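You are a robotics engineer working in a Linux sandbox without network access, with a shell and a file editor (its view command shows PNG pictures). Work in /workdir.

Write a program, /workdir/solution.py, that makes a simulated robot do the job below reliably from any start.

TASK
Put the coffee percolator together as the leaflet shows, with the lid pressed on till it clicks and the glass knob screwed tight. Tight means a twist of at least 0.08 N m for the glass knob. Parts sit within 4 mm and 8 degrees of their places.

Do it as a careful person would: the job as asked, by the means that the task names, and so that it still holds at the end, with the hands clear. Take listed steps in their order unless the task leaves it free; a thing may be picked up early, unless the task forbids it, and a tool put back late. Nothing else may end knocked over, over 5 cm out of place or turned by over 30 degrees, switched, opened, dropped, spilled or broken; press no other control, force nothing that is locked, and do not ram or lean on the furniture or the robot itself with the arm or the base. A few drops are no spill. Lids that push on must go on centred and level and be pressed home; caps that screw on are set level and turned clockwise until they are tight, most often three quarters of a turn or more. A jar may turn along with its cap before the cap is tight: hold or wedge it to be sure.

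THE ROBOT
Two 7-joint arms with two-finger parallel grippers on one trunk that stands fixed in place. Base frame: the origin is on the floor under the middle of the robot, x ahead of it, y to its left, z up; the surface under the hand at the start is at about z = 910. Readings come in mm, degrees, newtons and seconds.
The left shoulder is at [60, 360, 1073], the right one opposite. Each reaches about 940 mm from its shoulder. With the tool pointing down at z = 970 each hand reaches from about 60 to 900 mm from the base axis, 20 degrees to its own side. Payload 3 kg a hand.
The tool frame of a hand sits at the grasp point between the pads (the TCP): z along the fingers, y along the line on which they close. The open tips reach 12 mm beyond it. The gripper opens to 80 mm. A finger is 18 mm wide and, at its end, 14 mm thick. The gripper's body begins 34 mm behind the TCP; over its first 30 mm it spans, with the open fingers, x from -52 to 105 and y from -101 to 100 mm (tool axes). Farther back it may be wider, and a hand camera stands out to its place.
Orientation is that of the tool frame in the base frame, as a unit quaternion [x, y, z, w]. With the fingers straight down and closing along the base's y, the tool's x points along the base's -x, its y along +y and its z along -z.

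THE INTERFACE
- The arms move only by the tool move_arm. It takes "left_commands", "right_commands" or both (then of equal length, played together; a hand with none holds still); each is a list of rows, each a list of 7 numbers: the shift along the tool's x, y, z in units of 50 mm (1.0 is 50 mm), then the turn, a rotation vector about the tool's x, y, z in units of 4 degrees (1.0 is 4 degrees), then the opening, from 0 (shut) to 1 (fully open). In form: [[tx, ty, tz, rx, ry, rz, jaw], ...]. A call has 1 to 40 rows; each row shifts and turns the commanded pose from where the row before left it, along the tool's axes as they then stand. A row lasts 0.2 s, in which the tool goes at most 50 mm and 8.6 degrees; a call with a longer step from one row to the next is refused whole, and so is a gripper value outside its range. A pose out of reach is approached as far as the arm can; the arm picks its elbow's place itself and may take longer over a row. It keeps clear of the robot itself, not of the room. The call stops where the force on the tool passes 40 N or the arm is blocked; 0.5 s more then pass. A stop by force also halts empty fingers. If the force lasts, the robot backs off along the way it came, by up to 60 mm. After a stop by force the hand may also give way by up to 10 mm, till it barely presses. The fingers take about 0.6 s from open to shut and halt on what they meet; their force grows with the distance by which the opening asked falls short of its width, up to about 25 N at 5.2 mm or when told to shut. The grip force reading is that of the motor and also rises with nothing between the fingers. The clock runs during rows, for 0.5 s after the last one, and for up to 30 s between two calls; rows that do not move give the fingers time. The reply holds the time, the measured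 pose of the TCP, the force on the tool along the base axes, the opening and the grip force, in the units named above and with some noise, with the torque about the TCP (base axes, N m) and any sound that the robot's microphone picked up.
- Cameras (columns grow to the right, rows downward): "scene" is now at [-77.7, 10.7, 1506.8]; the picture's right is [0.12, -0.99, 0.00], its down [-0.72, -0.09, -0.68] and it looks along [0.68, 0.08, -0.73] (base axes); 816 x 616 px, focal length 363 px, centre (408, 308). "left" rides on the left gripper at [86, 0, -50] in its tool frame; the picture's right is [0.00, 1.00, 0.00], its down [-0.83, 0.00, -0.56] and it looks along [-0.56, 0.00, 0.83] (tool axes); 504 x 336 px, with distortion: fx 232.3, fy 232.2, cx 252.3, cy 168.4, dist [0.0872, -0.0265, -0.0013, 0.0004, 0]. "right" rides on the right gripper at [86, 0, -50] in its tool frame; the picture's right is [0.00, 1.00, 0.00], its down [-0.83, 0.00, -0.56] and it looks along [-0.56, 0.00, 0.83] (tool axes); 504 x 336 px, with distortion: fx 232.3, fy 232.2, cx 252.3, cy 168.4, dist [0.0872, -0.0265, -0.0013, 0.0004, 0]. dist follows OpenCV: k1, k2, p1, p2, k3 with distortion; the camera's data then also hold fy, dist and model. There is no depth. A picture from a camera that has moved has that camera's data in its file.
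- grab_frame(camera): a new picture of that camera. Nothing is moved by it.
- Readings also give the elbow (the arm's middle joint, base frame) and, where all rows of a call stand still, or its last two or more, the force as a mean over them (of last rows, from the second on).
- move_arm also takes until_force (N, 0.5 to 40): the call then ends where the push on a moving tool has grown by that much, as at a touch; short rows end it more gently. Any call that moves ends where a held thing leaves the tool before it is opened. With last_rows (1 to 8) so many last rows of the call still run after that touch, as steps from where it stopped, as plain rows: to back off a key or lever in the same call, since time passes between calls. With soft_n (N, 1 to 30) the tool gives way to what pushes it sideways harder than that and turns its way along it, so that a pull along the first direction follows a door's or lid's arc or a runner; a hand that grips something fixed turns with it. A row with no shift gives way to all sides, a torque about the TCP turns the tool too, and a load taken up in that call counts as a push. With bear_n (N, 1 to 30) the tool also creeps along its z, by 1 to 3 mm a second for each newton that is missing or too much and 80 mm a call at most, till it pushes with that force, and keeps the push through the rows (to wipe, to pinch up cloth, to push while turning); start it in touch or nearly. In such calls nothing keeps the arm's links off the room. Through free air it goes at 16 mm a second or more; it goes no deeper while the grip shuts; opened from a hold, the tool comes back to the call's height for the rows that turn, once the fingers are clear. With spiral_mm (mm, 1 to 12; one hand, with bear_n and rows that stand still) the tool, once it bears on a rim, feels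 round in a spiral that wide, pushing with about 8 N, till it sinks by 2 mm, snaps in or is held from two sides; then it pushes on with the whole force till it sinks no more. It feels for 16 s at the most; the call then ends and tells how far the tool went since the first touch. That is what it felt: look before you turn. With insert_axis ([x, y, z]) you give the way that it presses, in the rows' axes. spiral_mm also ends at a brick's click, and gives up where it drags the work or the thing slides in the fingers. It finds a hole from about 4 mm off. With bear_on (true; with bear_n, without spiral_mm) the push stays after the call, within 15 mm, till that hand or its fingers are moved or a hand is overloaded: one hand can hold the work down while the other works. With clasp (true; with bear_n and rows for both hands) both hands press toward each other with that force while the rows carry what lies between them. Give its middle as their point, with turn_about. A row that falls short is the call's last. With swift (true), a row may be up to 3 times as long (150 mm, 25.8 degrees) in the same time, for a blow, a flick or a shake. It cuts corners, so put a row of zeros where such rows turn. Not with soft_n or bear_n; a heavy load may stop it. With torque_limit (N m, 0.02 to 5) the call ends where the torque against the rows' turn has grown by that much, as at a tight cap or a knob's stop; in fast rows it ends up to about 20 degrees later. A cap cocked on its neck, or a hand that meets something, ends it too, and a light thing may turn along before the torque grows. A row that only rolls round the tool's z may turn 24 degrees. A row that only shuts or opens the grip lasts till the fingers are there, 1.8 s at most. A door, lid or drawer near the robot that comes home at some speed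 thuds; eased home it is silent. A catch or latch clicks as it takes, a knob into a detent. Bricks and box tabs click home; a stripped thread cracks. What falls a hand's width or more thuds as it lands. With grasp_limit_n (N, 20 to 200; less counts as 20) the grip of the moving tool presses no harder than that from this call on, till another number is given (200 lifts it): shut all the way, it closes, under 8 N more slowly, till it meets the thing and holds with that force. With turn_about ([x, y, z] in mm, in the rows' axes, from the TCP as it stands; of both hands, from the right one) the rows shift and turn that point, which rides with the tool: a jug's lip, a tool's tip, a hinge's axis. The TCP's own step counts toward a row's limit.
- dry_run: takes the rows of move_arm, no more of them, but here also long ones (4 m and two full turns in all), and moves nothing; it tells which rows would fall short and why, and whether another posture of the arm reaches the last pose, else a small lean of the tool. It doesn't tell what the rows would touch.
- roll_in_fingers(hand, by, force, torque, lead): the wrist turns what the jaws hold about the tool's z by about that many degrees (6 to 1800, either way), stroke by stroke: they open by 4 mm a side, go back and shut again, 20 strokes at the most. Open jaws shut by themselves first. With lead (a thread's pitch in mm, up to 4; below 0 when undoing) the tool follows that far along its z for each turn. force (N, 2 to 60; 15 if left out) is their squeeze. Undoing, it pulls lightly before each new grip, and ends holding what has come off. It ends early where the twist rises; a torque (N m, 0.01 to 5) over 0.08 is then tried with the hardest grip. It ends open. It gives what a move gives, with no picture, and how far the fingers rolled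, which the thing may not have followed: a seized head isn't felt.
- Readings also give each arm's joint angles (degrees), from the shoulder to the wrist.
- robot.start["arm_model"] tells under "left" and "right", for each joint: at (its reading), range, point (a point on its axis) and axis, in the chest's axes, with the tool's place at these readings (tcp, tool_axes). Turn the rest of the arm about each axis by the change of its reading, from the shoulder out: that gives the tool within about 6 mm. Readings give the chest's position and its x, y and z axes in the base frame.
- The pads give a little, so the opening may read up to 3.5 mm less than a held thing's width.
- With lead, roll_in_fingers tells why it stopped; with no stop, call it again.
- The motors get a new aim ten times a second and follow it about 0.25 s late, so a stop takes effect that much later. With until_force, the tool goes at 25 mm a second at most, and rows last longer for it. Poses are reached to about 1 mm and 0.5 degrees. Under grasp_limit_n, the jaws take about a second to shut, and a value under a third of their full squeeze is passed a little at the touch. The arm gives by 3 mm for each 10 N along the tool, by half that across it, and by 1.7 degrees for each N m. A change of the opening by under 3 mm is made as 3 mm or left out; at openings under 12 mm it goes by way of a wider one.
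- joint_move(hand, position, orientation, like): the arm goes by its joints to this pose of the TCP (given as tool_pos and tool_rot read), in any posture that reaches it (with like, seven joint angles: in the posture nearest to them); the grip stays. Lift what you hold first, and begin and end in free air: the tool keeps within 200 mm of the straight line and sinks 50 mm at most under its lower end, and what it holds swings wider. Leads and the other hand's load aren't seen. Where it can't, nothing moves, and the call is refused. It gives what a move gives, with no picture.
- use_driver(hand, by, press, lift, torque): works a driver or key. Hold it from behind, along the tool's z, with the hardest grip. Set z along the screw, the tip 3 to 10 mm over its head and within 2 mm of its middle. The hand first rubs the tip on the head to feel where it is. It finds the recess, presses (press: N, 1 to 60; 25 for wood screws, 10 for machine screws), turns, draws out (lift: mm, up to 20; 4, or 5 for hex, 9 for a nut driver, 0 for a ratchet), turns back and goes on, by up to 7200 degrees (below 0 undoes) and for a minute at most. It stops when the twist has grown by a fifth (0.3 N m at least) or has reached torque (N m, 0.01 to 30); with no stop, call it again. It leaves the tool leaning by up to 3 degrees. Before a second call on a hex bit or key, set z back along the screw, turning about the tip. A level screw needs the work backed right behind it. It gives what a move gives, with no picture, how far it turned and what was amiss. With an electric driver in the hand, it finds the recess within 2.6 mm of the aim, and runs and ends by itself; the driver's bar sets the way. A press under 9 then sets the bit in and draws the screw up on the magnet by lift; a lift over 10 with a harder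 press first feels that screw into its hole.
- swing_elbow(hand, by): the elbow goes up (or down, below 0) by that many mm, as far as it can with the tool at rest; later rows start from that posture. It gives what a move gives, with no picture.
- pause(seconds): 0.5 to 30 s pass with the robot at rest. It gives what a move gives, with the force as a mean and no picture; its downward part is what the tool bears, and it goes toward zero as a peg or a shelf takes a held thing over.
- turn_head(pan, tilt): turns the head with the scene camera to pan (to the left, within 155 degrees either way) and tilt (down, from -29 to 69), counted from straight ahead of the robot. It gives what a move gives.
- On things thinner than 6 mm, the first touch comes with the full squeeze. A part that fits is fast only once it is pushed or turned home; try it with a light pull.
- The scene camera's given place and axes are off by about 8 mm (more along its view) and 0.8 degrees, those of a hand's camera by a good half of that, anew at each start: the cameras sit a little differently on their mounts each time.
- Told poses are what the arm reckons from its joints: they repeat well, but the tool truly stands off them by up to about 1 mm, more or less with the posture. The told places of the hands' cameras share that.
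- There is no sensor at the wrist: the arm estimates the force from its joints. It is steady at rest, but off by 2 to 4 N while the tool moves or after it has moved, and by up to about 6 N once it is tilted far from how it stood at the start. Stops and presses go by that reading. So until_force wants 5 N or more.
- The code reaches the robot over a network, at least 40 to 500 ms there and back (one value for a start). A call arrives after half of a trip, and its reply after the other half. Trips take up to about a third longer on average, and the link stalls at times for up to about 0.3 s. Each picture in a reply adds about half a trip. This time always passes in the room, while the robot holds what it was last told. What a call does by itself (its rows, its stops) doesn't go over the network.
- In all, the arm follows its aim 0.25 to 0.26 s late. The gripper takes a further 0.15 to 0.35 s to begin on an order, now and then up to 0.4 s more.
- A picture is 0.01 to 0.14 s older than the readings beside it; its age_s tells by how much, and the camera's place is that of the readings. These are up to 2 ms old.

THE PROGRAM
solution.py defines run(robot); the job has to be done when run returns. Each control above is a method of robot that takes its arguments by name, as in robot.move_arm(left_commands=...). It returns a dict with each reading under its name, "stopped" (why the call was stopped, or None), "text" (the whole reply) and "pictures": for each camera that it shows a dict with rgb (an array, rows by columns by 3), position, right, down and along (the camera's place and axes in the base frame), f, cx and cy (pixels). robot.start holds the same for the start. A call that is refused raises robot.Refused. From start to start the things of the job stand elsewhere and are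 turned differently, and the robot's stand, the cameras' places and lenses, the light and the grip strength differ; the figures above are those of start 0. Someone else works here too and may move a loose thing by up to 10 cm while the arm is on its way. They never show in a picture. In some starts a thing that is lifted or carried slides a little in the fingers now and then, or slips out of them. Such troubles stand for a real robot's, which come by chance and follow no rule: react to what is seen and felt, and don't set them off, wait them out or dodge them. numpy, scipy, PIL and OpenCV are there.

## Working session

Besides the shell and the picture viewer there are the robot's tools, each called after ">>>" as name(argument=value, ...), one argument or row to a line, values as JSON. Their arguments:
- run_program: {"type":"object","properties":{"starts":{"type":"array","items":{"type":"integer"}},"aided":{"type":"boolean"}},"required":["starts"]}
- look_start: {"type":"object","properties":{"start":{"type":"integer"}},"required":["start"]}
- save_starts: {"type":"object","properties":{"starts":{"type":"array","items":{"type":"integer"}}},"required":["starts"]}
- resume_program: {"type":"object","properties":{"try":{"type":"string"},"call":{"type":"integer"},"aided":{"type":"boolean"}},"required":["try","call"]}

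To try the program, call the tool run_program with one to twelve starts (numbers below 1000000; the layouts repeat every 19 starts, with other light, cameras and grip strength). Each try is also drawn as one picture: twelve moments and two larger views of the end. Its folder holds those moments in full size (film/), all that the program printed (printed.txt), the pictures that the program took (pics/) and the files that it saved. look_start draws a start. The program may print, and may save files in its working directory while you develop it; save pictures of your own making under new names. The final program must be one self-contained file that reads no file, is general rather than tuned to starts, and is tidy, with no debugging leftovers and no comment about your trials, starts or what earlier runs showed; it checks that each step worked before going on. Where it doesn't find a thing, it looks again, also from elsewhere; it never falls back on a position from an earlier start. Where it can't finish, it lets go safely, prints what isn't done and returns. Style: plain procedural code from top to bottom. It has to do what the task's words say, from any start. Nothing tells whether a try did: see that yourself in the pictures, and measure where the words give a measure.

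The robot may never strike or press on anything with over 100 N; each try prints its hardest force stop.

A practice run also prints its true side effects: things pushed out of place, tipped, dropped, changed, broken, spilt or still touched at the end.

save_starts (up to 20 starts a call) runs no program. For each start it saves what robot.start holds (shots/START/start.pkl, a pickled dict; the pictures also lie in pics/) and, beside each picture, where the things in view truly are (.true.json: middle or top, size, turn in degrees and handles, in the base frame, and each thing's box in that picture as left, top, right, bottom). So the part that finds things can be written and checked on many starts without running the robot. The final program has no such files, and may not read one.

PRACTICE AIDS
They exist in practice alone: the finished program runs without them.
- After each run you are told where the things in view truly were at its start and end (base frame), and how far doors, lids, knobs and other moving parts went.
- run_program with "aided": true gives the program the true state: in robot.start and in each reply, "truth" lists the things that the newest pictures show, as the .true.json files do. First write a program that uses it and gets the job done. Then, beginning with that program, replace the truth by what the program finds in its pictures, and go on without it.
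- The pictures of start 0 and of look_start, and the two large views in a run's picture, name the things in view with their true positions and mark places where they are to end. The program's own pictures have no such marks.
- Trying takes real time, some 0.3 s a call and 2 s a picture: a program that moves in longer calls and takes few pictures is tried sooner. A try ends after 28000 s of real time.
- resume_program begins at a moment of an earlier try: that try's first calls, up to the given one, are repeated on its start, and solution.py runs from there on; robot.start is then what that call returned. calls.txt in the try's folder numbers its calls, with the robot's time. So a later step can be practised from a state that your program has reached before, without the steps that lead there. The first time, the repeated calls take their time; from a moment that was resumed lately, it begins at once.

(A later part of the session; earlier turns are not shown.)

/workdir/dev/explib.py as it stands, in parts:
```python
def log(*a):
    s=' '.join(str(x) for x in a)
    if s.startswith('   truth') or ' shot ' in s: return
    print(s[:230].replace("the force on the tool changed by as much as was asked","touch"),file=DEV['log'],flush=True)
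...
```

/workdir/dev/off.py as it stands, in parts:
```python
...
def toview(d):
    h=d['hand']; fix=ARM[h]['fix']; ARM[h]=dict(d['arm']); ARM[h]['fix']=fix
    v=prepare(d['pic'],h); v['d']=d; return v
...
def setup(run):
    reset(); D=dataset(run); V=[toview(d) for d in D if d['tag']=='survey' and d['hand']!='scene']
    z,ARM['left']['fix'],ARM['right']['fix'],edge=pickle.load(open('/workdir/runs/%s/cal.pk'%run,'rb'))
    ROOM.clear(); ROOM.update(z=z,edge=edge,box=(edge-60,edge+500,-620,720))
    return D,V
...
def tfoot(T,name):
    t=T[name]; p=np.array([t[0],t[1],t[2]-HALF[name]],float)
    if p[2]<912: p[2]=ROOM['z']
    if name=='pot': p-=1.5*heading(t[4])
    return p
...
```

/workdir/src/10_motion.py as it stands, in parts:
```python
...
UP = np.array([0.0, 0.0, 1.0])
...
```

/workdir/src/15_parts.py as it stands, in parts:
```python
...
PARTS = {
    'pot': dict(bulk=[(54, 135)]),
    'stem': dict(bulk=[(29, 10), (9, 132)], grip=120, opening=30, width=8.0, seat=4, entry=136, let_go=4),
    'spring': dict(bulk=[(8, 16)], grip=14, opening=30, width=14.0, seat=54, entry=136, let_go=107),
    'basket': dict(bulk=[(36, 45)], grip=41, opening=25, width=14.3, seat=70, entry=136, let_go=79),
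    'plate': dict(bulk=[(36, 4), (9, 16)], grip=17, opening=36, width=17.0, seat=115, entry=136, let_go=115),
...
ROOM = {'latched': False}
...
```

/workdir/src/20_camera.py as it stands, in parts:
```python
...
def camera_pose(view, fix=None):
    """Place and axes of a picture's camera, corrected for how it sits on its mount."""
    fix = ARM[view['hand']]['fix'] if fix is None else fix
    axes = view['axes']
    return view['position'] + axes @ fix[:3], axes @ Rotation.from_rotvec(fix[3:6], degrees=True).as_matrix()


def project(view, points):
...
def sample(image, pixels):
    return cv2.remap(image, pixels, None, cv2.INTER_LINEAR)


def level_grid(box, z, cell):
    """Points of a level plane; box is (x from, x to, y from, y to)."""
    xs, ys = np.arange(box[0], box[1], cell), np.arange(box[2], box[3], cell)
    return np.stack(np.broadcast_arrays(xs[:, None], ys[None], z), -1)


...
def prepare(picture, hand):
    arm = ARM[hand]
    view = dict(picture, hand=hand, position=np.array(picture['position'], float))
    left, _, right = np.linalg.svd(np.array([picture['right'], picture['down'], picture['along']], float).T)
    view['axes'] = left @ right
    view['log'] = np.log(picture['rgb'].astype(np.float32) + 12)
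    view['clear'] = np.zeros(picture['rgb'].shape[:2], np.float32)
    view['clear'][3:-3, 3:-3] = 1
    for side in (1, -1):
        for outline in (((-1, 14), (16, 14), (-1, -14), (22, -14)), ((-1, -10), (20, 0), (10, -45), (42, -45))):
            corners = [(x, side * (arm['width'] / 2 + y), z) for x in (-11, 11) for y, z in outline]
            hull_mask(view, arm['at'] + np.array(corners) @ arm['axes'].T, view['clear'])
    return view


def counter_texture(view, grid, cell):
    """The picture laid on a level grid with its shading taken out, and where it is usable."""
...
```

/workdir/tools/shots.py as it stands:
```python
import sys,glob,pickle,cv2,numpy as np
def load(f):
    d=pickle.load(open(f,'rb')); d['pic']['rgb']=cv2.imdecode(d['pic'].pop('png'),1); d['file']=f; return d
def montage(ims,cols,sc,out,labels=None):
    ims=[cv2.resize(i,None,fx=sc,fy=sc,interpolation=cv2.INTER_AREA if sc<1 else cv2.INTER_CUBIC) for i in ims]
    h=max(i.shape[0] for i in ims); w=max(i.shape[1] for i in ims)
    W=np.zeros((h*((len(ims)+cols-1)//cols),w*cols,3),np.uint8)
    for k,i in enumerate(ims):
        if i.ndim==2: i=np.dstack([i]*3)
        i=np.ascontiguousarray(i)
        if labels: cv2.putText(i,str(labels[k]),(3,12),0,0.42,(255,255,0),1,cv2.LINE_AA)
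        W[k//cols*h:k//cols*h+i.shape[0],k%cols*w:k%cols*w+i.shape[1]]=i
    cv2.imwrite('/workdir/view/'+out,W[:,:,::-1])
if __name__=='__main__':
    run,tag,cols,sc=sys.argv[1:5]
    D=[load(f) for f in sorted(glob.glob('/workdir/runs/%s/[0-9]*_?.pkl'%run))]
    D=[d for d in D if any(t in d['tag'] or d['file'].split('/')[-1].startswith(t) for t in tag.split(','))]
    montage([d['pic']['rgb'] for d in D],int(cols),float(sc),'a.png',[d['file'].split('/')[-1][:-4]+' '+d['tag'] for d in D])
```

```bash
cd /workdir && python - <<'E'
import glob,re,numpy as np
for f in sorted(glob.glob('runs/01[234]*/log.txt')):
    out=[]
    for l in open(f):
        if l.startswith('inhand'):
            m=re.findall(r'\[(.*?)\]',l); a,b=[np.array(x.split(),float) for x in m]
            out.append('%s %s t%s'%(l.split()[1][:3],','.join('%.1f'%v for v in b-a),l.split()[-1]))
    print(f[5:-8],' | '.join(out))
E
```

```text
012_start3 ste -0.5,-0.1,-0.8 t0 | spr -0.4,0.1,0.7 t0 | bas -0.2,0.3,-0.6 t0 | pla 0.3,0.2,-0.9 t1 | lid 0.4,0.3,-0.4 t0 | kno 0.8,0.7,-1.0 t0
012_start8 ste 0.6,-0.7,-0.3 t0 | spr 0.5,0.0,-0.6 t0 | spr 1.0,-0.3,0.0 t0 | bas 0.7,-0.5,-0.1 t0 | pla 0.0,0.2,-0.2 t0 | lid -0.3,-0.2,-0.8 t0 | kno 1.2,-0.4,-0.3 t0
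013_start1 ste -0.7,-0.1,0.1 t0 | spr -0.8,-0.3,0.0 t0 | bas 0.1,0.2,0.2 t0 | pla -0.2,0.7,0.3 t0 | lid 0.4,-0.5,0.2 t0 | kno -0.8,-0.1,-0.5 t1
013_start14 ste 0.3,-0.0,-0.2 t0 | spr -0.2,-0.6,-1.0 t0 | bas 0.5,-0.8,-0.4 t1 | pla -0.6,0.1,3.9 t1 | lid 0.6,0.1,-0.9 t0 | kno -0.1,-1.0,-0.1 t0
013_start15 ste 1.0,-1.0,0.2 t0
013_start16 ste 0.6,-0.2,-0.4 t0
013_start2 ste 0.5,0.1,-0.8 t0 | spr 0.9,0.1,0.1 t0 | bas 1.1,-0.4,-0.3 t0 | pla 0.4,0.0,-0.4 t0 | lid -0.1,0.3,0.2 t0 | kno 0.2,0.4,0.5 t0
013_start8 ste -0.4,-0.3,0.1 t0 | spr 0.6,0.1,-0.3 t0 | bas -0.6,-0.2,-0.1 t0 | pla 0.0,0.3,-1.1 t0 | lid 0.0,0.2,-0.2 t0 | kno 0.2,-0.2,-1.3 t0
014_start14 ste -0.1,-0.7,-0.9 t1 | spr -0.7,0.1,1.1 t0 | bas 0.1,0.0,0.8 t0 | pla 0.4,0.1,-0.2 t0 | lid -0.8,-0.4,2.0 t0 | kno 0.8,-0.2,0.0 t1
014_start15 ste 0.2,-0.1,-0.9 t0 | spr 0.0,-0.6,0.0 t0 | bas -0.1,-0.2,3.3 t0 | pla -0.3,0.4,-0.5 t0 | lid -0.3,0.3,0.5 t0 | kno 0.1,-0.4,-0.9 t1
014_start16 ste 0.3,-0.4,-1.0 t0
014_start20 ste 0.5,-0.0,-0.1 t0 | spr -0.6,-0.0,-1.0 t0 | bas -0.1,-0.3,-0.9 t0 | pla 0.3,0.9,-0.6 t0 | lid 0.4,0.6,0.4 t0 | kno -0.3,0.6,-0.5 t0
014_start23 ste 0.2,-0.3,-1.0 t0 | spr -0.1,-0.0,-0.5 t0 | bas 0.3,-0.3,-0.8 t0 | pla -0.2,0.2,-0.7 t0 | lid -0.1,-0.2,-0.8 t0 | kno 0.6,0.4,-0.6 t0
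014_start25 ste 0.9,-1.2,0.0 t0 | spr 0.4,-0.6,0.4 t0 | bas -0.7,-1.4,-1.0 t0 | pla -0.2,-0.0,0.4 t0 | lid -0.4,0.3,0.4 t0 | kno 0.8,0.3,0.0 t0
```

```bash
cd /workdir/dev && cat > t7.py <<'E'
from off import *
import warnings; warnings.simplefilter('ignore')
ims=[]
for run in sys.argv[1:]:
    D,V=setup(run); e=ROOM['edge']
    grid=level_grid((e,e+340,-450,550),ROOM['z']+10,1.5)
    st=np.array([np.where(counter_texture(v,grid,2)[1][...,None],sample(v['log'],project(v,grid)),np.nan) for v in V])
    for k in range(len(st)): st[k]-=np.nanmedian(st[k].reshape(-1,3),0)
    L=np.nanmedian(st.mean(-1),0); C=np.nanmedian(st[...,2]-st[...,0],0); G=np.nanmedian(st[...,1]-st[...,0],0)
    ims+=[np.clip(np.nan_to_num(x),0,255).astype(np.uint8) for x in (170+150*L,100+400*C,100+900*G)]
montage(ims,3,1,'a.png')
E
python t7.py 012_start3 013_start1 014_start14 014_start20 014_start23 014_start25
```

```text
(no output)
```

View /workdir/view/a.png

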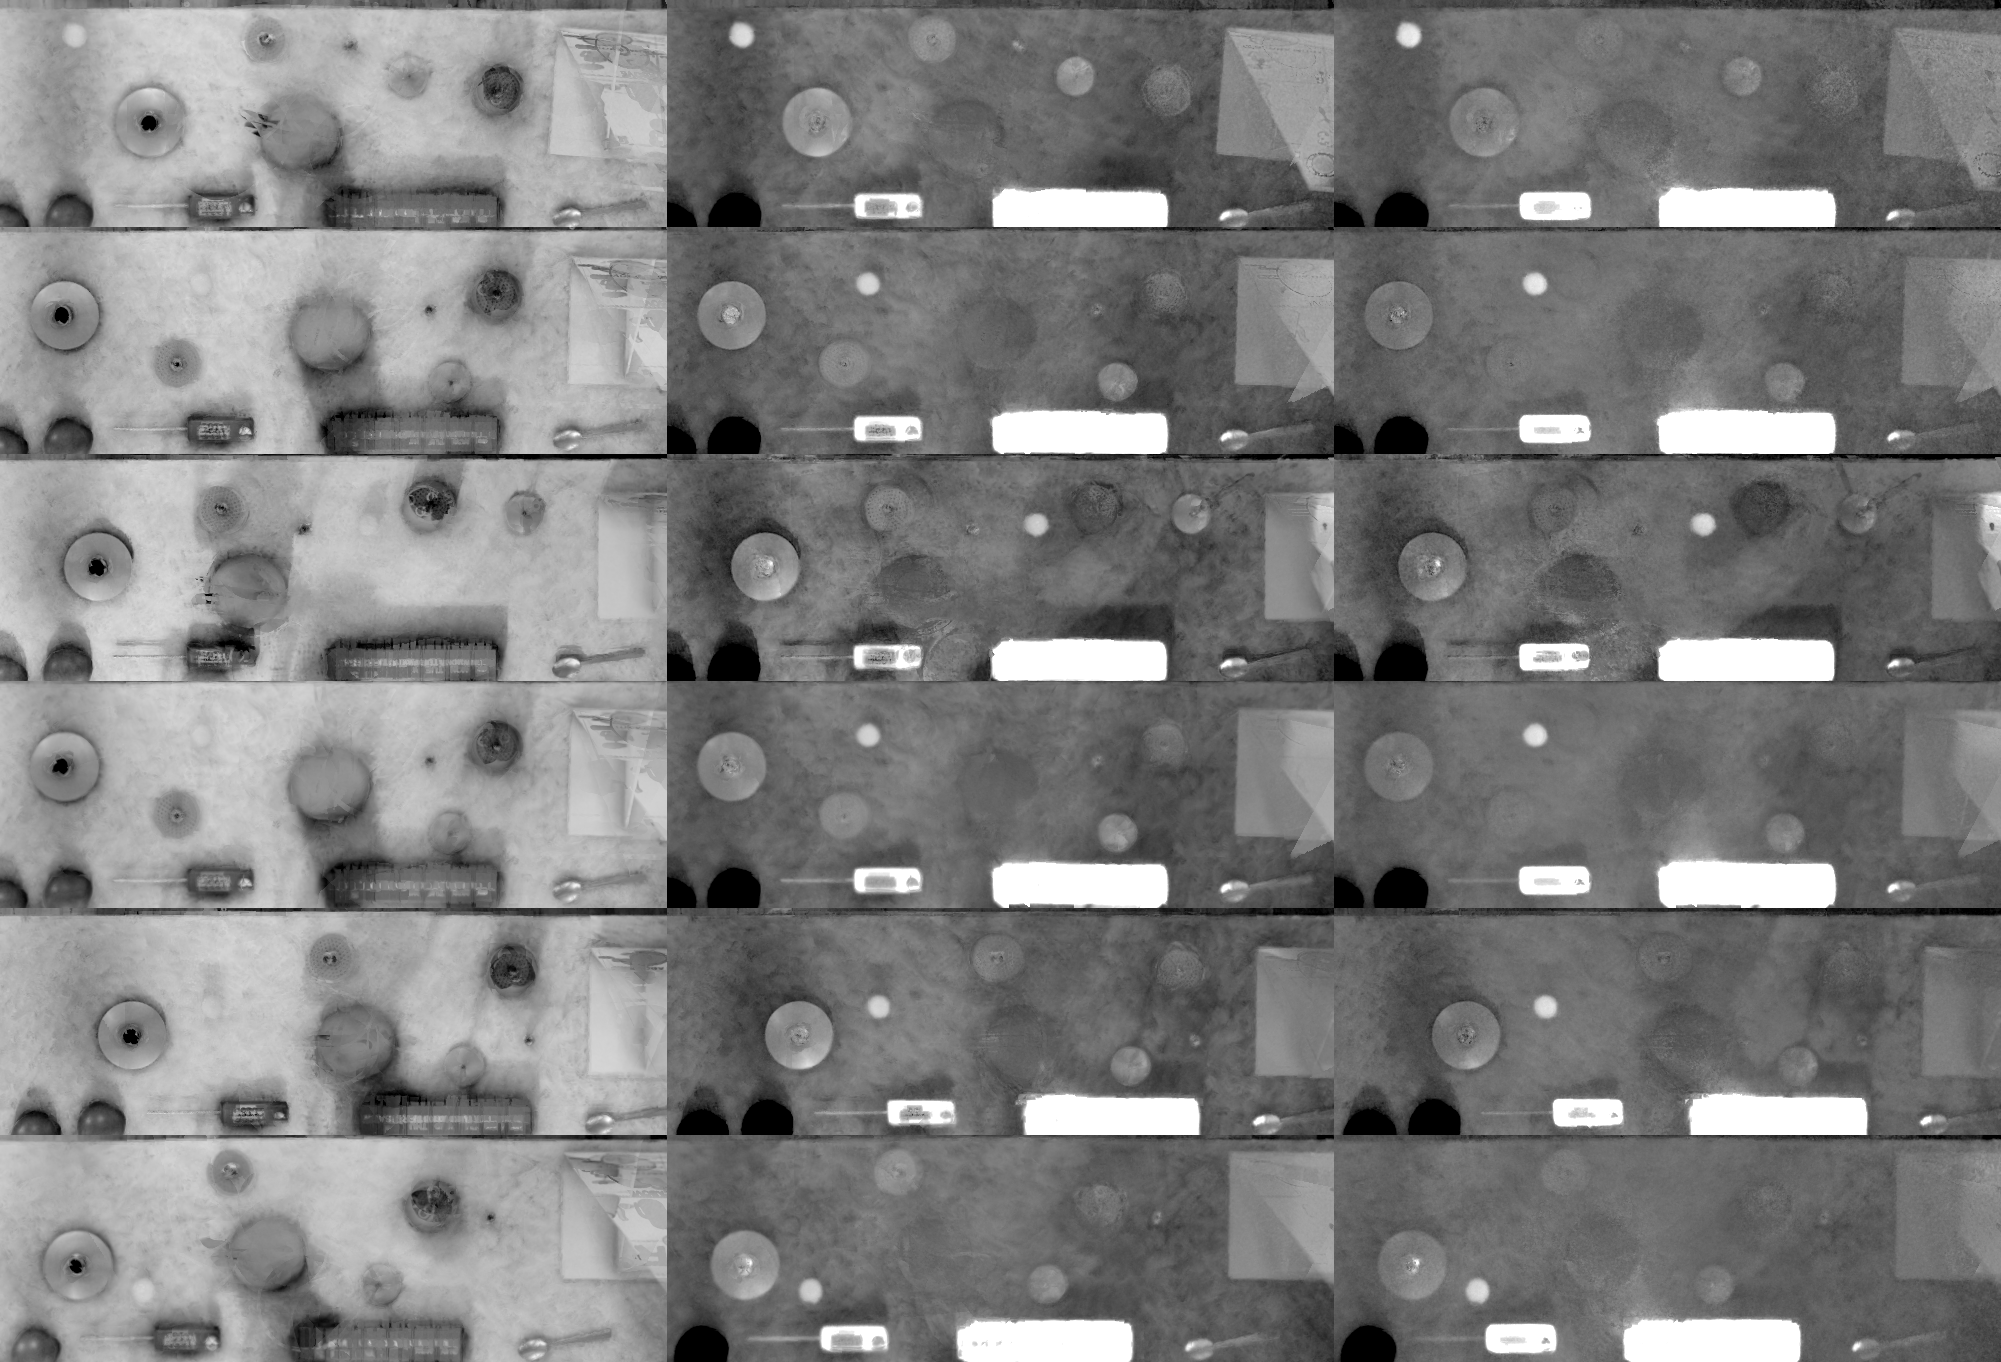

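```bash
cd /workdir/dev && cat >> off.py <<'E'
RUNS=[r.split('/')[-2] for r in sorted(glob.glob('/workdir/runs/0*/cal.pk')) if r.split('/')[-2]>='012']
def crop(v,p,half,size=150):
    u=project(v,p); s=size/(2*half*v['f']/((p-camera_pose(v)[0])@camera_pose(v)[1][:,2]))
    M=np.array([[s,0,size/2-s*u[0]],[0,s,size/2-s*u[1]]]); return cv2.warpAffine(v['rgb'],M,(size,size),flags=cv2.INTER_CUBIC),M
E
cat > t8.py <<'E'
from off import *
rows={k:[] for k in range(9)}
for run in RUNS:
    D,V=setup(run)
    if not any(d['tag']=='line knob' for d in D): continue
    def get(tag,i): return toview([d for d in D if d['tag']==tag][i])
    for k,(tag,i,n,h,half) in enumerate((('spot spring',0,'spring',8,22),('spot spring',1,'spring',8,22),('line spring',0,'spring',8,16),('line spring',0,'stem',132,22),('placed spring',0,'spring',8,30),('line basket',0,'stem',132,22),('line plate',0,'stem',132,22),('spot knob',1,'knob',15,30),('spot knob',-1,'knob',15,30))):
        v=get(tag,i); rows[k].append(crop(v,tfoot(v['d']['TRUE'],n)+h*UP,half,160)[0])
montage(sum(rows.values(),[]),len(rows[0]),1,'a.png')
E
python t8.py
```

```text
(no output)
```

View /workdir/view/a.png

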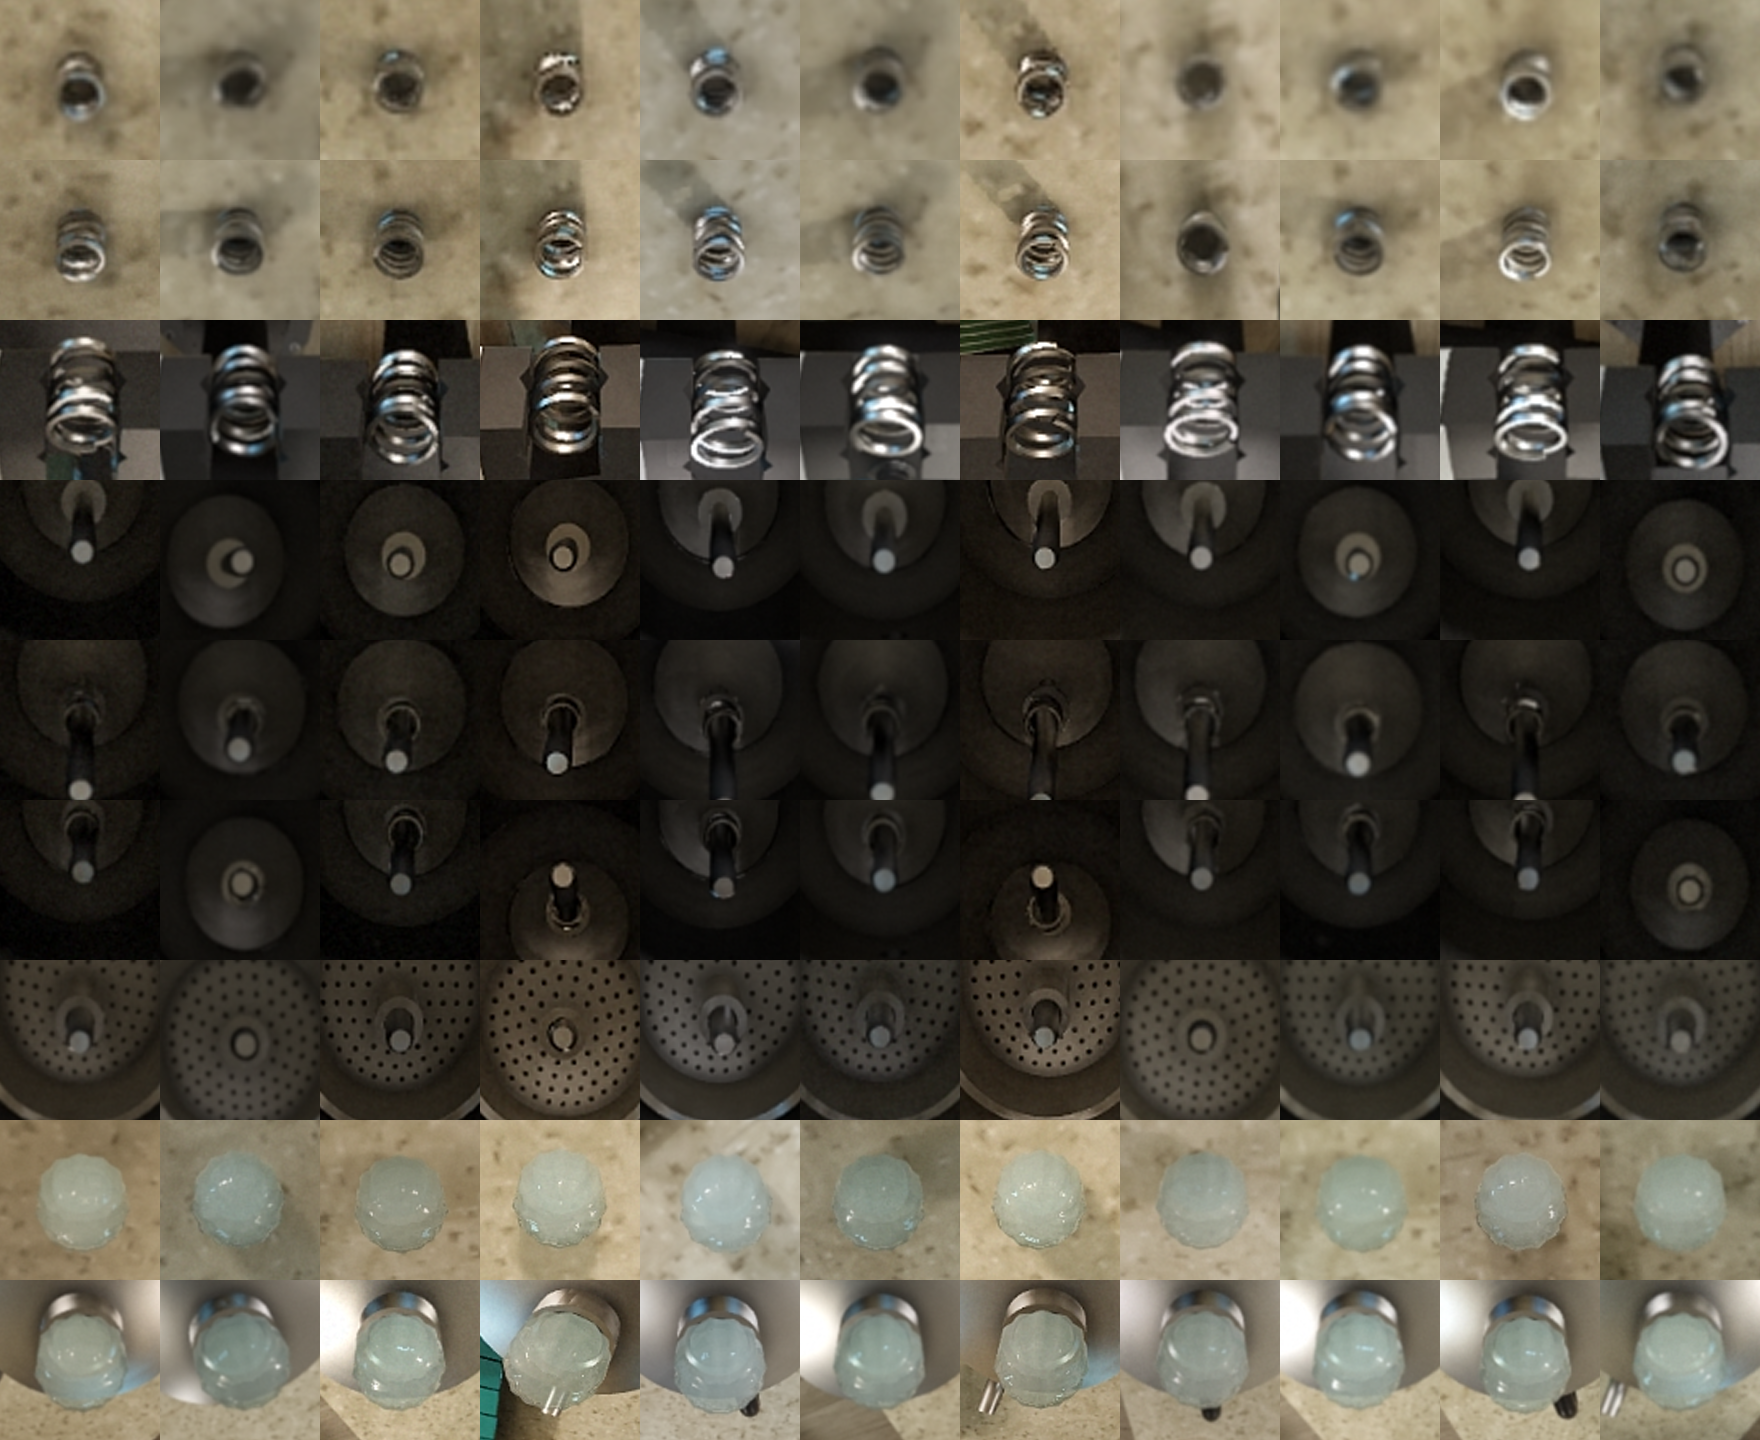

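```bash
cd /workdir && cat > src/25_find.py <<'E'


# ---------------------------------------------------------------- finding the parts in pictures

RINGS = {
    'pot': [(50.5, 135, 1), (47.5, 135, 1)],
    'stem': [(29, 2.5, 1)],
    'basket': [(36, 45, 1), (32.5, 45, 1), (4.5, 41, 0.5)],
    'plate': [(36, 2.5, 1), (4.5, 16, 0.4)],
    'lid': [(51, 7.5, 1), (16.5, 31, 0.3), (13, 31, 0.4)],
}
FINE = 1.5


def laid_flat(view, box, z):
    """The picture's log colours on a level grid, and where they are usable."""
    grid = level_grid(box, z, FINE)
    pixels = project(view, grid)
    away = grid - camera_pose(view)[0]
    usable = (sample(view['clear'], pixels) > 0.99) & (np.hypot(away[..., 0], away[..., 1]) < -1.5 * away[..., 2])
    return sample(view['log'], pixels), cv2.erode(usable.astype(np.float32), np.ones((5, 5)))


def polar_kernel(reach):
    steps = FINE * np.arange(-int(reach / FINE), int(reach / FINE) + 1)
    return np.hypot(steps[:, None], steps[None]), np.arctan2(steps[None], steps[:, None])


def spread(image, kernel, total=None):
    return cv2.filter2D(image, -1, kernel / (total or kernel.sum()), borderType=cv2.BORDER_CONSTANT)


def ring_scores(view, name, box, z):
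    """For each place of the foot: how well edges follow the part's circles, and how much of them is in view."""
    score = seen = 0
    for radius, height, weight in RINGS[name]:
        flat, usable = laid_flat(view, box, z + height)
        tones = cv2.GaussianBlur(flat @ TONES, (0, 0), 0.7)
        down, across = np.gradient(tones, axis=(0, 1))
        strength = usable / ((down ** 2 + across ** 2).sum(2) + 0.02 ** 2)
        out, angle = polar_kernel(radius + 4)
        ring = np.exp(-0.5 * (out - radius) ** 2)
        total = ring.sum() * sum(w for _, _, w in RINGS[name]) / weight
        score += spread((down ** 2 - across ** 2).sum(2) * strength, ring * np.cos(2 * angle), total)
        score += spread(2 * (down * across).sum(2) * strength, ring * np.sin(2 * angle), total)
        seen += spread(usable, ring, total)
    return score, seen


def blob_contrast(layer, usable, radius, around):
    """By how much a disc stands above all that lies round it."""
    out, angle = polar_kernel(around[1])
    ring = (out > around[0]) & (out < around[1])
    sides = [spread(layer, ring * (np.cos(angle - side) > 0.8)) for side in np.radians(range(0, 360, 60))]
    seen = spread(usable, 1.0 * (out < around[1])) > 0.95
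    return (spread(layer, 1.0 * (out < radius)) - np.sort(sides, 0)[-2]) * seen, seen


def blob_scores(view, name, box, z):
    """The same for the knob, by its green tint, and for the spring, by its dark bore and glinting wire."""
    flat, usable = laid_flat(view, box, z + (15 if name == 'knob' else 11))
    if name == 'knob':
        tint = flat @ np.float32([-1, 0.7, 0.3])
        contrast, seen = blob_contrast(tint, usable, 14, (23, 30))
        dark = -blob_contrast(flat.mean(2), usable, 14, (23, 30))[0]
        return np.minimum(contrast / 0.15, 1) * (contrast < 0.45) * (dark < 0.3), seen
    grey = flat.mean(2)
    busy = np.abs(grey - cv2.GaussianBlur(grey, (0, 0), 2))
    colour = np.abs(flat - grey[..., None] - cv2.GaussianBlur(flat - grey[..., None], (0, 0), 10)).sum(2)
    dark, seen = blob_contrast(-grey, usable, 4, (12, 17))
    rough = blob_contrast(busy, usable, 7, (14, 20))[0]
    odd = cv2.GaussianBlur(colour, (0, 0), 3)
    return np.minimum(np.minimum(dark / 0.6, rough / 0.08), 1) * (odd < 0.3), seen


def scan(views, name, box, z):
    """Places of a level grid and how much the part seems to stand at each, from 0 to about 1."""
    score, seen = 0, 0
    for view in views:
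        fit, part = (ring_scores if name in RINGS else blob_scores)(view, name, box, z)
        score, seen = score + fit, seen + part
    return level_grid(box, z, FINE), score / np.maximum(seen, 0.7 + 0.15 * len(views))
E
python - <<'E'
p='/workdir/src/25_find.py'; s=open(p).read()
s=s.replace("FINE = 1.5\n","FINE = 1.5\nTONES = np.float32([[1 / 3, -1.6], [1 / 3, 0], [1 / 3, 1.6]])\n")
open(p,'w').write(s)
E
cd dev && cat > t9.py <<'E'
from off import *
ims=[]
for run in RUNS:
    D,V=setup(run); e=ROOM['edge']; T=V[-1]['d']['TRUE']; box=(e-40,e+420,-540,620); out=run[4:]; t=time.time()
    for n in PARTS:
        g,s=scan(V,n,box,ROOM['z']); d=np.linalg.norm(g-tfoot(T,n),axis=-1)
        k=np.unravel_index(np.where(d<8,s,-9).argmax(),s.shape); f=np.unravel_index(np.where(d>15,s,-9).argmax(),s.shape)
        near=min(PARTS,key=lambda m:np.linalg.norm(g[f]-tfoot(T,m))); dn=np.linalg.norm(g[f]-tfoot(T,near))
        out+=' |%s %.2f(%.1f) %.2f %s'%(n[:3],s[k],d[k],s[f],near[:3] if dn<55 else '%d,%d'%(g[f][0]-e,g[f][1]))
    print(out,round(time.time()-t),flush=True)
E
python t9.py
```

```text
start3 |pot 0.78(2.6) 0.25 pot |ste 0.64(1.0) 0.48 320,-346 |spr 0.71(2.5) 0.53 pla |bas 0.73(1.6) 0.25 318,-352 |pla 0.83(0.7) 0.61 348,-447 |lid 0.75(0.7) 0.37 327,-360 |kno 1.00(5.6) 1.00 302,-105 16
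start8 |pot 0.76(1.1) 0.24 pot |ste 0.67(0.7) 0.48 312,-345 |spr 0.44(1.8) 0.66 lid |bas 0.74(0.7) 0.25 308,-351 |pla 0.79(1.1) 0.66 339,-447 |lid 0.77(1.1) 0.34 318,-360 |kno 0.96(1.0) 1.00 288,271 14
start1 |pot 0.79(1.1) 0.26 pot |ste 0.53(1.5) 0.47 333,-340 |spr 0.75(3.2) 0.77 pla |bas 0.79(1.8) 0.27 317,-435 |pla 0.83(0.7) 0.63 341,-448 |lid 0.76(1.0) 0.35 320,-361 |kno 0.97(1.0) 1.00 290,277 14
start14 |pot 0.76(1.5) 0.27 pot |ste 0.74(1.4) 0.45 324,-348 |spr 0.59(2.5) 0.72 389,318 |bas 0.81(1.8) 0.23 335,-445 |pla 0.80(1.1) 0.60 351,-448 |lid 0.78(1.8) 0.33 330,-361 |kno 0.98(1.1) 0.94 309,-150 14
start15 |pot 0.77(1.5) 0.22 231,73 |ste 0.64(1.1) 0.53 320,-246 |spr 0.26(2.2) 0.79 lid |bas 0.86(0.7) 0.26 321,-337 |pla 0.88(0.7) 0.61 333,-250 |lid 0.79(0.5) 0.36 339,-261 |kno 0.87(1.4) 1.00 296,372 17
start16 |pot 0.80(1.6) 0.28 pot |ste 0.67(1.4) 0.55 332,-498 |spr 0.13(0.7) 0.77 lid |bas 0.82(0.0) 0.28 311,-400 |pla 0.71(1.0) 0.67 342,-499 |lid 0.74(1.4) 0.40 338,-511 |kno 0.93(0.7) 1.00 290,189 15
start2 |pot 0.72(2.2) 0.27 228,97 |ste 0.70(1.0) 0.53 410,-441 |spr 0.85(2.5) 0.61 pla |bas 0.84(1.6) 0.25 321,-294 |pla 0.83(0.5) 0.61 345,-301 |lid 0.77(1.1) 0.34 357,-304 |kno 0.89(1.4) 1.00 297,363 15
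start8 |pot 0.75(1.1) 0.23 pot |ste 0.68(0.7) 0.50 312,-345 |spr 0.41(1.6) 0.66 lid |bas 0.74(0.7) 0.26 323,-444 |pla 0.78(1.1) 0.67 339,-447 |lid 0.78(1.1) 0.34 338,-346 |kno 0.98(0.5) 1.00 288,271 14
start14 |pot 0.75(1.9) 0.27 pot |ste 0.75(1.0) 0.43 317,-348 |spr 0.59(2.5) 0.73 380,319 |bas 0.81(1.5) 0.24 339,-442 |pla 0.80(1.6) 0.59 342,-450 |lid 0.79(2.1) 0.34 321,-361 |kno 0.98(1.6) 1.00 293,277 14
start15 |pot 0.77(1.5) 0.22 230,72 |ste 0.64(0.7) 0.52 320,-246 |spr 0.24(2.8) 0.85 lid |bas 0.86(0.7) 0.27 321,-337 |pla 0.88(0.7) 0.62 332,-250 |lid 0.78(0.5) 0.35 341,-261 |kno 0.87(1.4) 1.00 296,373 13
start16 |pot 0.81(1.6) 0.28 pot |ste 0.66(1.4) 0.54 332,-499 |spr 0.17(0.7) 0.78 lid |bas 0.82(0.0) 0.29 312,-399 |pla 0.70(0.5) 0.67 342,-499 |lid 0.75(1.4) 0.39 338,-511 |kno 0.93(0.7) 1.00 296,-207 13
start20 |pot 0.79(2.2) 0.28 pot |ste 0.55(2.0) 0.50 347,-442 |spr 0.57(2.7) 0.94 lid |bas 0.82(1.1) 0.28 308,-352 |pla 0.83(0.7) 0.63 339,-451 |lid 0.76(0.0) 0.37 317,-360 |kno 0.94(1.6) 1.00 285,276 14
start23 |pot 0.76(1.1) 0.23 pot |ste 0.62(1.8) 0.49 318,-297 |spr 0.89(2.1) 0.68 lid |bas 0.86(1.6) 0.29 329,-397 |pla 0.81(1.5) 0.58 330,-301 |lid 0.79(0.5) 0.32 326,-312 |kno 0.90(0.7) 0.96 353,-343 13
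start25 |pot 0.73(0.7) 0.26 125,-120 |ste 0.60(3.8) 0.56 332,-507 |spr 0.61(1.8) 0.98 lid |bas 0.77(1.8) 0.30 314,-399 |pla 0.78(1.1) 0.64 345,-498 |lid 0.75(0.5) 0.41 339,-510 |kno 0.96(1.4) 1.00 296,160 11
```

```bash
cd /workdir && python - <<'E'
p='/workdir/src/25_find.py'; s=open(p).read()
a=s.index("def laid_flat"); b=s.index("def polar_kernel")
s=s[:a]+'''def laid_flat(view, box, z):
    """The picture's log colours on a level grid, where they are usable, and where they are dull as steel or glass."""
    grid = level_grid(box, z, FINE)
    pixels = project(view, grid)
    away = grid - camera_pose(view)[0]
    usable = (sample(view['clear'], pixels) > 0.99) & (np.hypot(away[..., 0], away[..., 1]) < -1.5 * away[..., 2])
    usable = cv2.erode(usable.astype(np.float32), np.ones((5, 5)))
    return sample(view['log'], pixels), usable, usable * sample(view['dull'], pixels)


'''+s[b:]
s=s.replace("flat, usable = laid_flat(view, box, z + height)","flat, usable, dull = laid_flat(view, box, z + height)").replace("strength = usable /","strength = dull /")
a=s.index("def blob_contrast"); b=s.index("def scan")
s=s[:a]+'''def blob_contrast(layer, usable, radius, around):
    """By how much a disc stands above nearly all that lies round it."""
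    out, angle = polar_kernel(around[1])
    ring = (out > around[0]) & (out < around[1])
    sides = [spread(layer, ring * (np.cos(angle - side) > 0.8)) for side in np.radians(range(0, 360, 60))]
    return spread(layer, 1.0 * (out < radius)) - np.sort(sides, 0)[-3]


def blob_scores(view, name, box, z):
    """The same for the knob, by its green tint, and for the spring, by its dark bore and glinting wire."""
    flat, usable, dull = laid_flat(view, box, z + (15 if name == 'knob' else 11))
    disc = 1.0 * (polar_kernel(30)[0] < (22 if name == 'knob' else 11))
    seen = 1.0 * (spread(usable, disc) > 0.97)
    if name == 'knob':
        score = blob_contrast(flat @ np.float32([-1, 0.7, 0.3]), usable, 14, (22, 28)) / 0.18
    else:
        grey = flat.mean(2)
        busy = np.abs(grey - cv2.GaussianBlur(grey, (0, 0), 2))
        score = np.minimum(blob_contrast(-grey, usable, 4, (11, 16)) / 0.6, blob_contrast(busy, usable, 7, (13, 19)) / 0.08)
    return np.clip(score, 0, 1) * seen * (spread(dull, disc) > 0.85), seen


'''+s[b:]
open(p,'w').write(s)
p='/workdir/src/20_camera.py'; s=open(p).read()
s=s.replace("""    view['clear'] = np.zeros(""","""    tint = cv2.GaussianBlur(view['log'][..., 1:] - view['log'][..., :1], (0, 0), 1.2)
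    tint -= np.median(tint, (0, 1))
    vivid = (np.abs(tint[..., 0]) > 0.38) | (tint[..., 1] < -0.6)
    view['dull'] = 1 - cv2.dilate(cv2.morphologyEx(np.float32(vivid), cv2.MORPH_OPEN, np.ones((3, 3))), np.ones((7, 7)))
    view['clear'] = np.zeros(""")
open(p,'w').write(s)
p='/workdir/dev/t9.py'; s=open(p).read()
s=s.replace("        k=np","""        for m in list(PARTS):
            if m!=n and n in('spring','knob','stem'): s[np.linalg.norm(g-tfoot(T,m),axis=-1)<PARTS[m]['bulk'][0][0]+4]=0
        k=np""")
open(p,'w').write(s)
E
cd dev && python t9.py
```

```text
start3 |pot 0.72(2.6) 0.26 pot |ste 0.64(1.0) 0.41 -17,106 |spr 0.78(2.0) 0.46 8,138 |bas 0.73(1.6) 0.19 bas |pla 0.83(0.7) 0.37 ste |lid 0.75(0.7) 0.27 kno |kno 1.00(3.2) 0.57 kno 13
start8 |pot 0.74(1.5) 0.24 pot |ste 0.67(0.7) 0.40 -28,207 |spr 0.53(2.5) 0.50 132,-231 |bas 0.74(0.7) 0.20 lid |pla 0.79(1.1) 0.44 ste |lid 0.75(1.1) 0.24 pot |kno 0.86(3.0) 0.48 kno 12
start1 |pot 0.79(1.1) 0.26 pot |ste 0.53(1.5) 0.35 -25,250 |spr 0.93(0.7) 0.56 182,-330 |bas 0.79(1.8) 0.24 lid |pla 0.83(0.7) 0.31 bas |lid 0.76(1.0) 0.23 pot |kno 0.83(3.0) 0.57 315,394 12
start14 |pot 0.73(1.5) 0.25 pot |ste 0.74(1.4) 0.35 306,-450 |spr 0.83(4.0) 0.74 389,316 |bas 0.81(1.8) 0.22 -25,94 |pla 0.80(1.1) 0.34 ste |lid 0.78(1.8) 0.24 -35,127 |kno 0.86(2.7) 0.50 kno 11
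start15 |pot 0.74(1.5) 0.20 126,66 |ste 0.64(1.1) 0.42 402,-481 |spr 0.48(1.1) 0.86 377,-454 |bas 0.86(0.7) 0.23 -28,94 |pla 0.88(0.7) 0.36 bas |lid 0.79(0.5) 0.21 bas |kno 0.74(1.1) 0.41 320,498 10
start16 |pot 0.78(1.6) 0.26 pot |ste 0.67(1.4) 0.40 -25,46 |spr 0.50(1.1) 0.50 119,-333 |bas 0.82(0.0) 0.24 lid |pla 0.71(1.0) 0.30 ste |lid 0.74(1.4) 0.20 lid |kno 0.78(0.7) 0.38 kno 12
start2 |pot 0.69(2.2) 0.24 225,97 |ste 0.70(1.0) 0.53 410,-441 |spr 0.88(2.2) 0.86 152,-474 |bas 0.84(1.6) 0.24 -28,-48 |pla 0.83(0.5) 0.34 bas |lid 0.77(1.1) 0.25 117,-517 |kno 0.76(2.7) 0.47 222,-439 12
start8 |pot 0.73(1.5) 0.23 pot |ste 0.68(0.7) 0.36 -28,42 |spr 0.54(1.0) 0.50 222,519 |bas 0.74(0.7) 0.19 lid |pla 0.78(1.1) 0.44 ste |lid 0.76(1.1) 0.24 pot |kno 0.85(4.6) 0.52 kno 12
start14 |pot 0.73(1.9) 0.25 pot |ste 0.75(1.0) 0.39 -23,105 |spr 0.80(2.5) 0.77 380,318 |bas 0.81(1.5) 0.19 -31,120 |pla 0.80(1.6) 0.34 ste |lid 0.79(2.1) 0.21 -40,223 |kno 0.86(1.8) 0.49 kno 11
start15 |pot 0.74(1.5) 0.20 125,66 |ste 0.64(0.7) 0.41 404,-481 |spr 0.47(2.1) 0.87 377,-454 |bas 0.86(0.7) 0.22 -26,96 |pla 0.88(0.7) 0.34 bas |lid 0.78(0.5) 0.20 269,-520 |kno 0.74(2.5) 0.44 320,496 12
start16 |pot 0.79(1.6) 0.27 pot |ste 0.66(1.4) 0.38 -25,45 |spr 0.52(1.1) 0.50 119,-333 |bas 0.82(0.0) 0.23 lid |pla 0.70(0.5) 0.32 ste |lid 0.75(1.4) 0.19 kno |kno 0.78(0.7) 0.38 kno 13
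start20 |pot 0.79(2.2) 0.28 pot |ste 0.55(2.0) 0.42 -28,-24 |spr 0.71(1.1) 0.50 192,588 |bas 0.82(1.1) 0.25 lid |pla 0.83(0.7) 0.36 bas |lid 0.76(0.0) 0.24 bas |kno 0.80(3.0) 0.59 311,396 13
start23 |pot 0.74(1.1) 0.22 pot |ste 0.62(1.8) 0.35 -22,18 |spr 0.92(2.1) 0.80 252,-525 |bas 0.86(1.6) 0.22 -29,115 |pla 0.81(1.5) 0.38 bas |lid 0.79(0.5) 0.22 lid |kno 0.78(1.1) 0.58 321,444 13
start25 |pot 0.68(0.7) 0.26 125,-120 |ste 0.60(3.8) 0.38 -25,93 |spr 0.72(3.2) 0.44 162,-288 |bas 0.77(1.8) 0.22 lid |pla 0.78(1.1) 0.33 ste |lid 0.73(0.5) 0.22 kno |kno 0.82(1.1) 0.50 317,343 13
```

```bash
cd /workdir/dev && cat > t10.py <<'E'
from off import *
import warnings; warnings.simplefilter('ignore')
ims=[];lab=[]
for run in RUNS:
    if run in('012_start8','013_start14','013_start15','013_start16'): continue
    D,V=setup(run); e=ROOM['edge']; T=V[-1]['d']['TRUE']; box=(e-10,e+420,-540,620); out=run[4:]
    g=level_grid(box,ROOM['z'],FINE); R=[blob_scores(v,'spring',box,ROOM['z']) for v in V]
    S=np.array([np.where(r[1]>0,cv2.dilate(np.float32(r[0]),np.ones((3,3))),np.nan) for r in R]); n=np.isfinite(S).sum(0)
    s=np.nan_to_num(np.nanmedian(np.concatenate([S,np.zeros((2,)+n.shape)]),0)); s=cv2.GaussianBlur(s,(0,0),1)
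    for m in list(PARTS):
        if m!='spring': s[np.linalg.norm(g-tfoot(T,m),axis=-1)<PARTS[m]['bulk'][0][0]+4]=0
    for i in range(3):
        k=np.unravel_index(s.argmax(),s.shape); d=np.linalg.norm(g[k]-tfoot(T,'spring'))
        out+=' | %.2f n%d %s'%(s[k],n[k],'TRUE %.1f'%d if d<8 else '%d,%d'%(g[k][0]-e,g[k][1]))
        if d<8: tv=S[:,k[0],k[1]].round(1)
        v=V[np.nanargmax(S[:,k[0],k[1]])]; ims.append(crop(v,g[k]+11*UP,35,130)[0]); lab.append('%.2f%s'%(s[k],' T'*int(d<8)))
        s[np.linalg.norm(g-g[k],axis=-1)<20]=0
    print(out,tv[np.isfinite(tv)])
montage(ims,12,1,'a.png',lab)
E
python t10.py
```

```text
start3 | 0.77 n6 TRUE 2.0 | 0.37 n6 387,318 | 0.36 n5 312,418 [1.  1.  0.8 0.8 1.  0.7]
start1 | 0.94 n8 TRUE 0.7 | 0.50 n5 180,-327 | 0.47 n5 188,-351 [1.  1.  1.  1.  1.  0.9 0.9 0.9]
start2 | 0.99 n6 TRUE 0.7 | 0.96 n5 377,-405 | 0.81 n4 153,-474 [1.  1.  1.  1.  1.  0.3]
start8 | 0.48 n7 368,100 | 0.47 n9 TRUE 3.9 | 0.45 n6 126,-292 [0.8 0.  0.7 0.8 1.  1.  0.6 0.2 0.4]
start14 | 0.81 n7 TRUE 4.7 | 0.77 n5 380,318 | 0.48 n5 113,-291 [1.  0.8 0.6 1.  0.9 1.  0.8]
start15 | 0.88 n4 377,-454 | 0.52 n6 195,-258 | 0.52 n5 375,207 [1.  0.8 0.6 1.  0.9 1.  0.8]
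start16 | 0.48 n5 101,-351 | 0.45 n5 326,334 | 0.37 n9 TRUE 2.1 [0.6 0.6 0.5 1.  1.  0.3 0.  1.  0. ]
start20 | 0.65 n8 TRUE 2.5 | 0.43 n5 183,-352 | 0.39 n5 177,-330 [1.  0.7 1.  1.  0.9 0.1 0.6 0.6]
start23 | 0.87 n6 TRUE 2.2 | 0.72 n4 252,-525 | 0.71 n3 374,-501 [1.  1.  0.9 0.9 0.9 1. ]
start25 | 0.84 n7 TRUE 3.9 | 0.38 n5 324,333 | 0.33 n5 146,-361 [1.  0.  1.  0.9 1.  1.  0.4]
```

View /workdir/view/a.png

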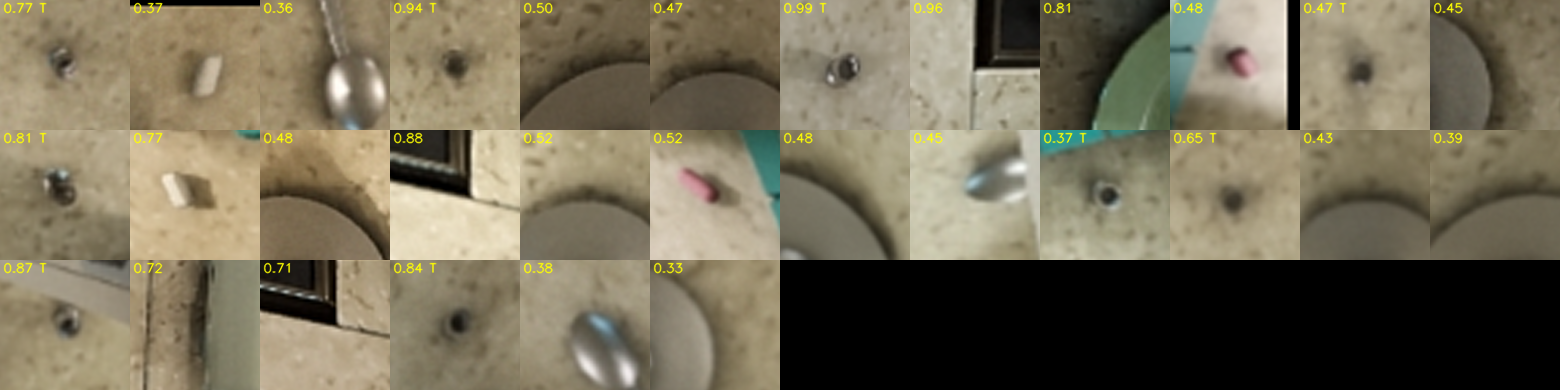

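```bash
cd /workdir && python - <<'E'
p='/workdir/src/25_find.py'; s=open(p).read()
a=s.index("def blob_contrast"); b=s.index("def scan")
s=s[:a]+'''def blob_contrast(layer, radius, around):
    """By how much a disc stands above all that lies round it."""
    out, angle = polar_kernel(around[1])
    ring = (out > around[0]) & (out < around[1])
    sides = [spread(layer, ring * (np.cos(angle - side) > 0.85)) for side in np.radians(range(0, 360, 45))]
    return spread(layer, 1.0 * (out < radius)) - np.sort(sides, 0)[-2:].mean(0)


def blob_scores(view, name, box, z):
    """The same for the knob, by its green tint, and for the spring, by its dark bore."""
    flat, usable, dull = laid_flat(view, box, z + (15 if name == 'knob' else 12))
    disc = 1.0 * (polar_kernel(30)[0] < (22 if name == 'knob' else 11))
    seen = 1.0 * (spread(usable, disc) > 0.97)
    if name == 'knob':
        score = blob_contrast(flat @ np.float32([-1, 0.7, 0.3]), 14, (22, 28)) / 0.16
    else:
        score = cv2.dilate(blob_contrast(-flat.mean(2), 3.5, (8, 13)), np.ones((3, 3))) / 0.6
    return np.clip(score, 0, 1) * seen * (spread(dull, disc) > 0.85), seen


'''+s[b:]
open(p,'w').write(s)
E
cd dev; sed -i 's/cv2.dilate(np.float32(r\[0\]),np.ones((3,3)))/r[0]/; s/s=np.nan_to_num(np.nanmedian(np.concatenate(\[S,np.zeros((2,)+n.shape)\]),0))/s=np.nansum(S,0)\/np.maximum(n,4)/' t10.py; python t10.py
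```

```text
start3 | 0.46 n6 TRUE 2.5 | 0.32 n5 309,397 | 0.30 n4 237,514 [0.8 0.7 0.4 0.4 0.6 0. ]
start1 | 0.71 n8 TRUE 0.7 | 0.44 n4 114,570 | 0.35 n4 242,534 [1.  0.5 0.6 1.  1.  0.7 0.6 0.6]
start2 | 0.75 n6 TRUE 1.1 | 0.46 n4 69,-472 | 0.42 n4 156,-475 [1.  0.8 0.9 1.  0.9 0. ]
start8 | 0.42 n4 221,517 | 0.39 n9 TRUE 1.0 | 0.33 n7 368,96 [0.8 0.  0.1 0.6 1.  0.8 0.  0.1 0.3]
start14 | 0.55 n7 TRUE 1.1 | 0.52 n5 378,318 | 0.43 n4 302,394 [1.  0.9 0.4 0.7 0.  1.  0. ]
start15 | 0.56 n4 390,-457 | 0.43 n5 374,205 | 0.36 n5 269,-483 [1.  0.9 0.4 0.7 0.  1.  0. ]
start16 | 0.38 n5 254,556 | 0.34 n5 323,339 | 0.33 n4 257,603 [1.  0.9 0.4 0.7 0.  1.  0. ]
start20 | 0.54 n8 TRUE 1.1 | 0.39 n4 110,570 | 0.35 n4 191,586 [1.  0.1 0.8 1.  0.7 0.1 0.5 0.3]
start23 | 0.72 n6 TRUE 2.2 | 0.38 n3 381,-504 | 0.30 n7 162,-205 [0.8 0.8 0.7 0.6 0.5 1. ]
start25 | 0.65 n7 TRUE 1.8 | 0.27 n4 185,508 | 0.26 n5 323,334 [1.  0.  0.7 0.7 1.  1.  0.2]
```

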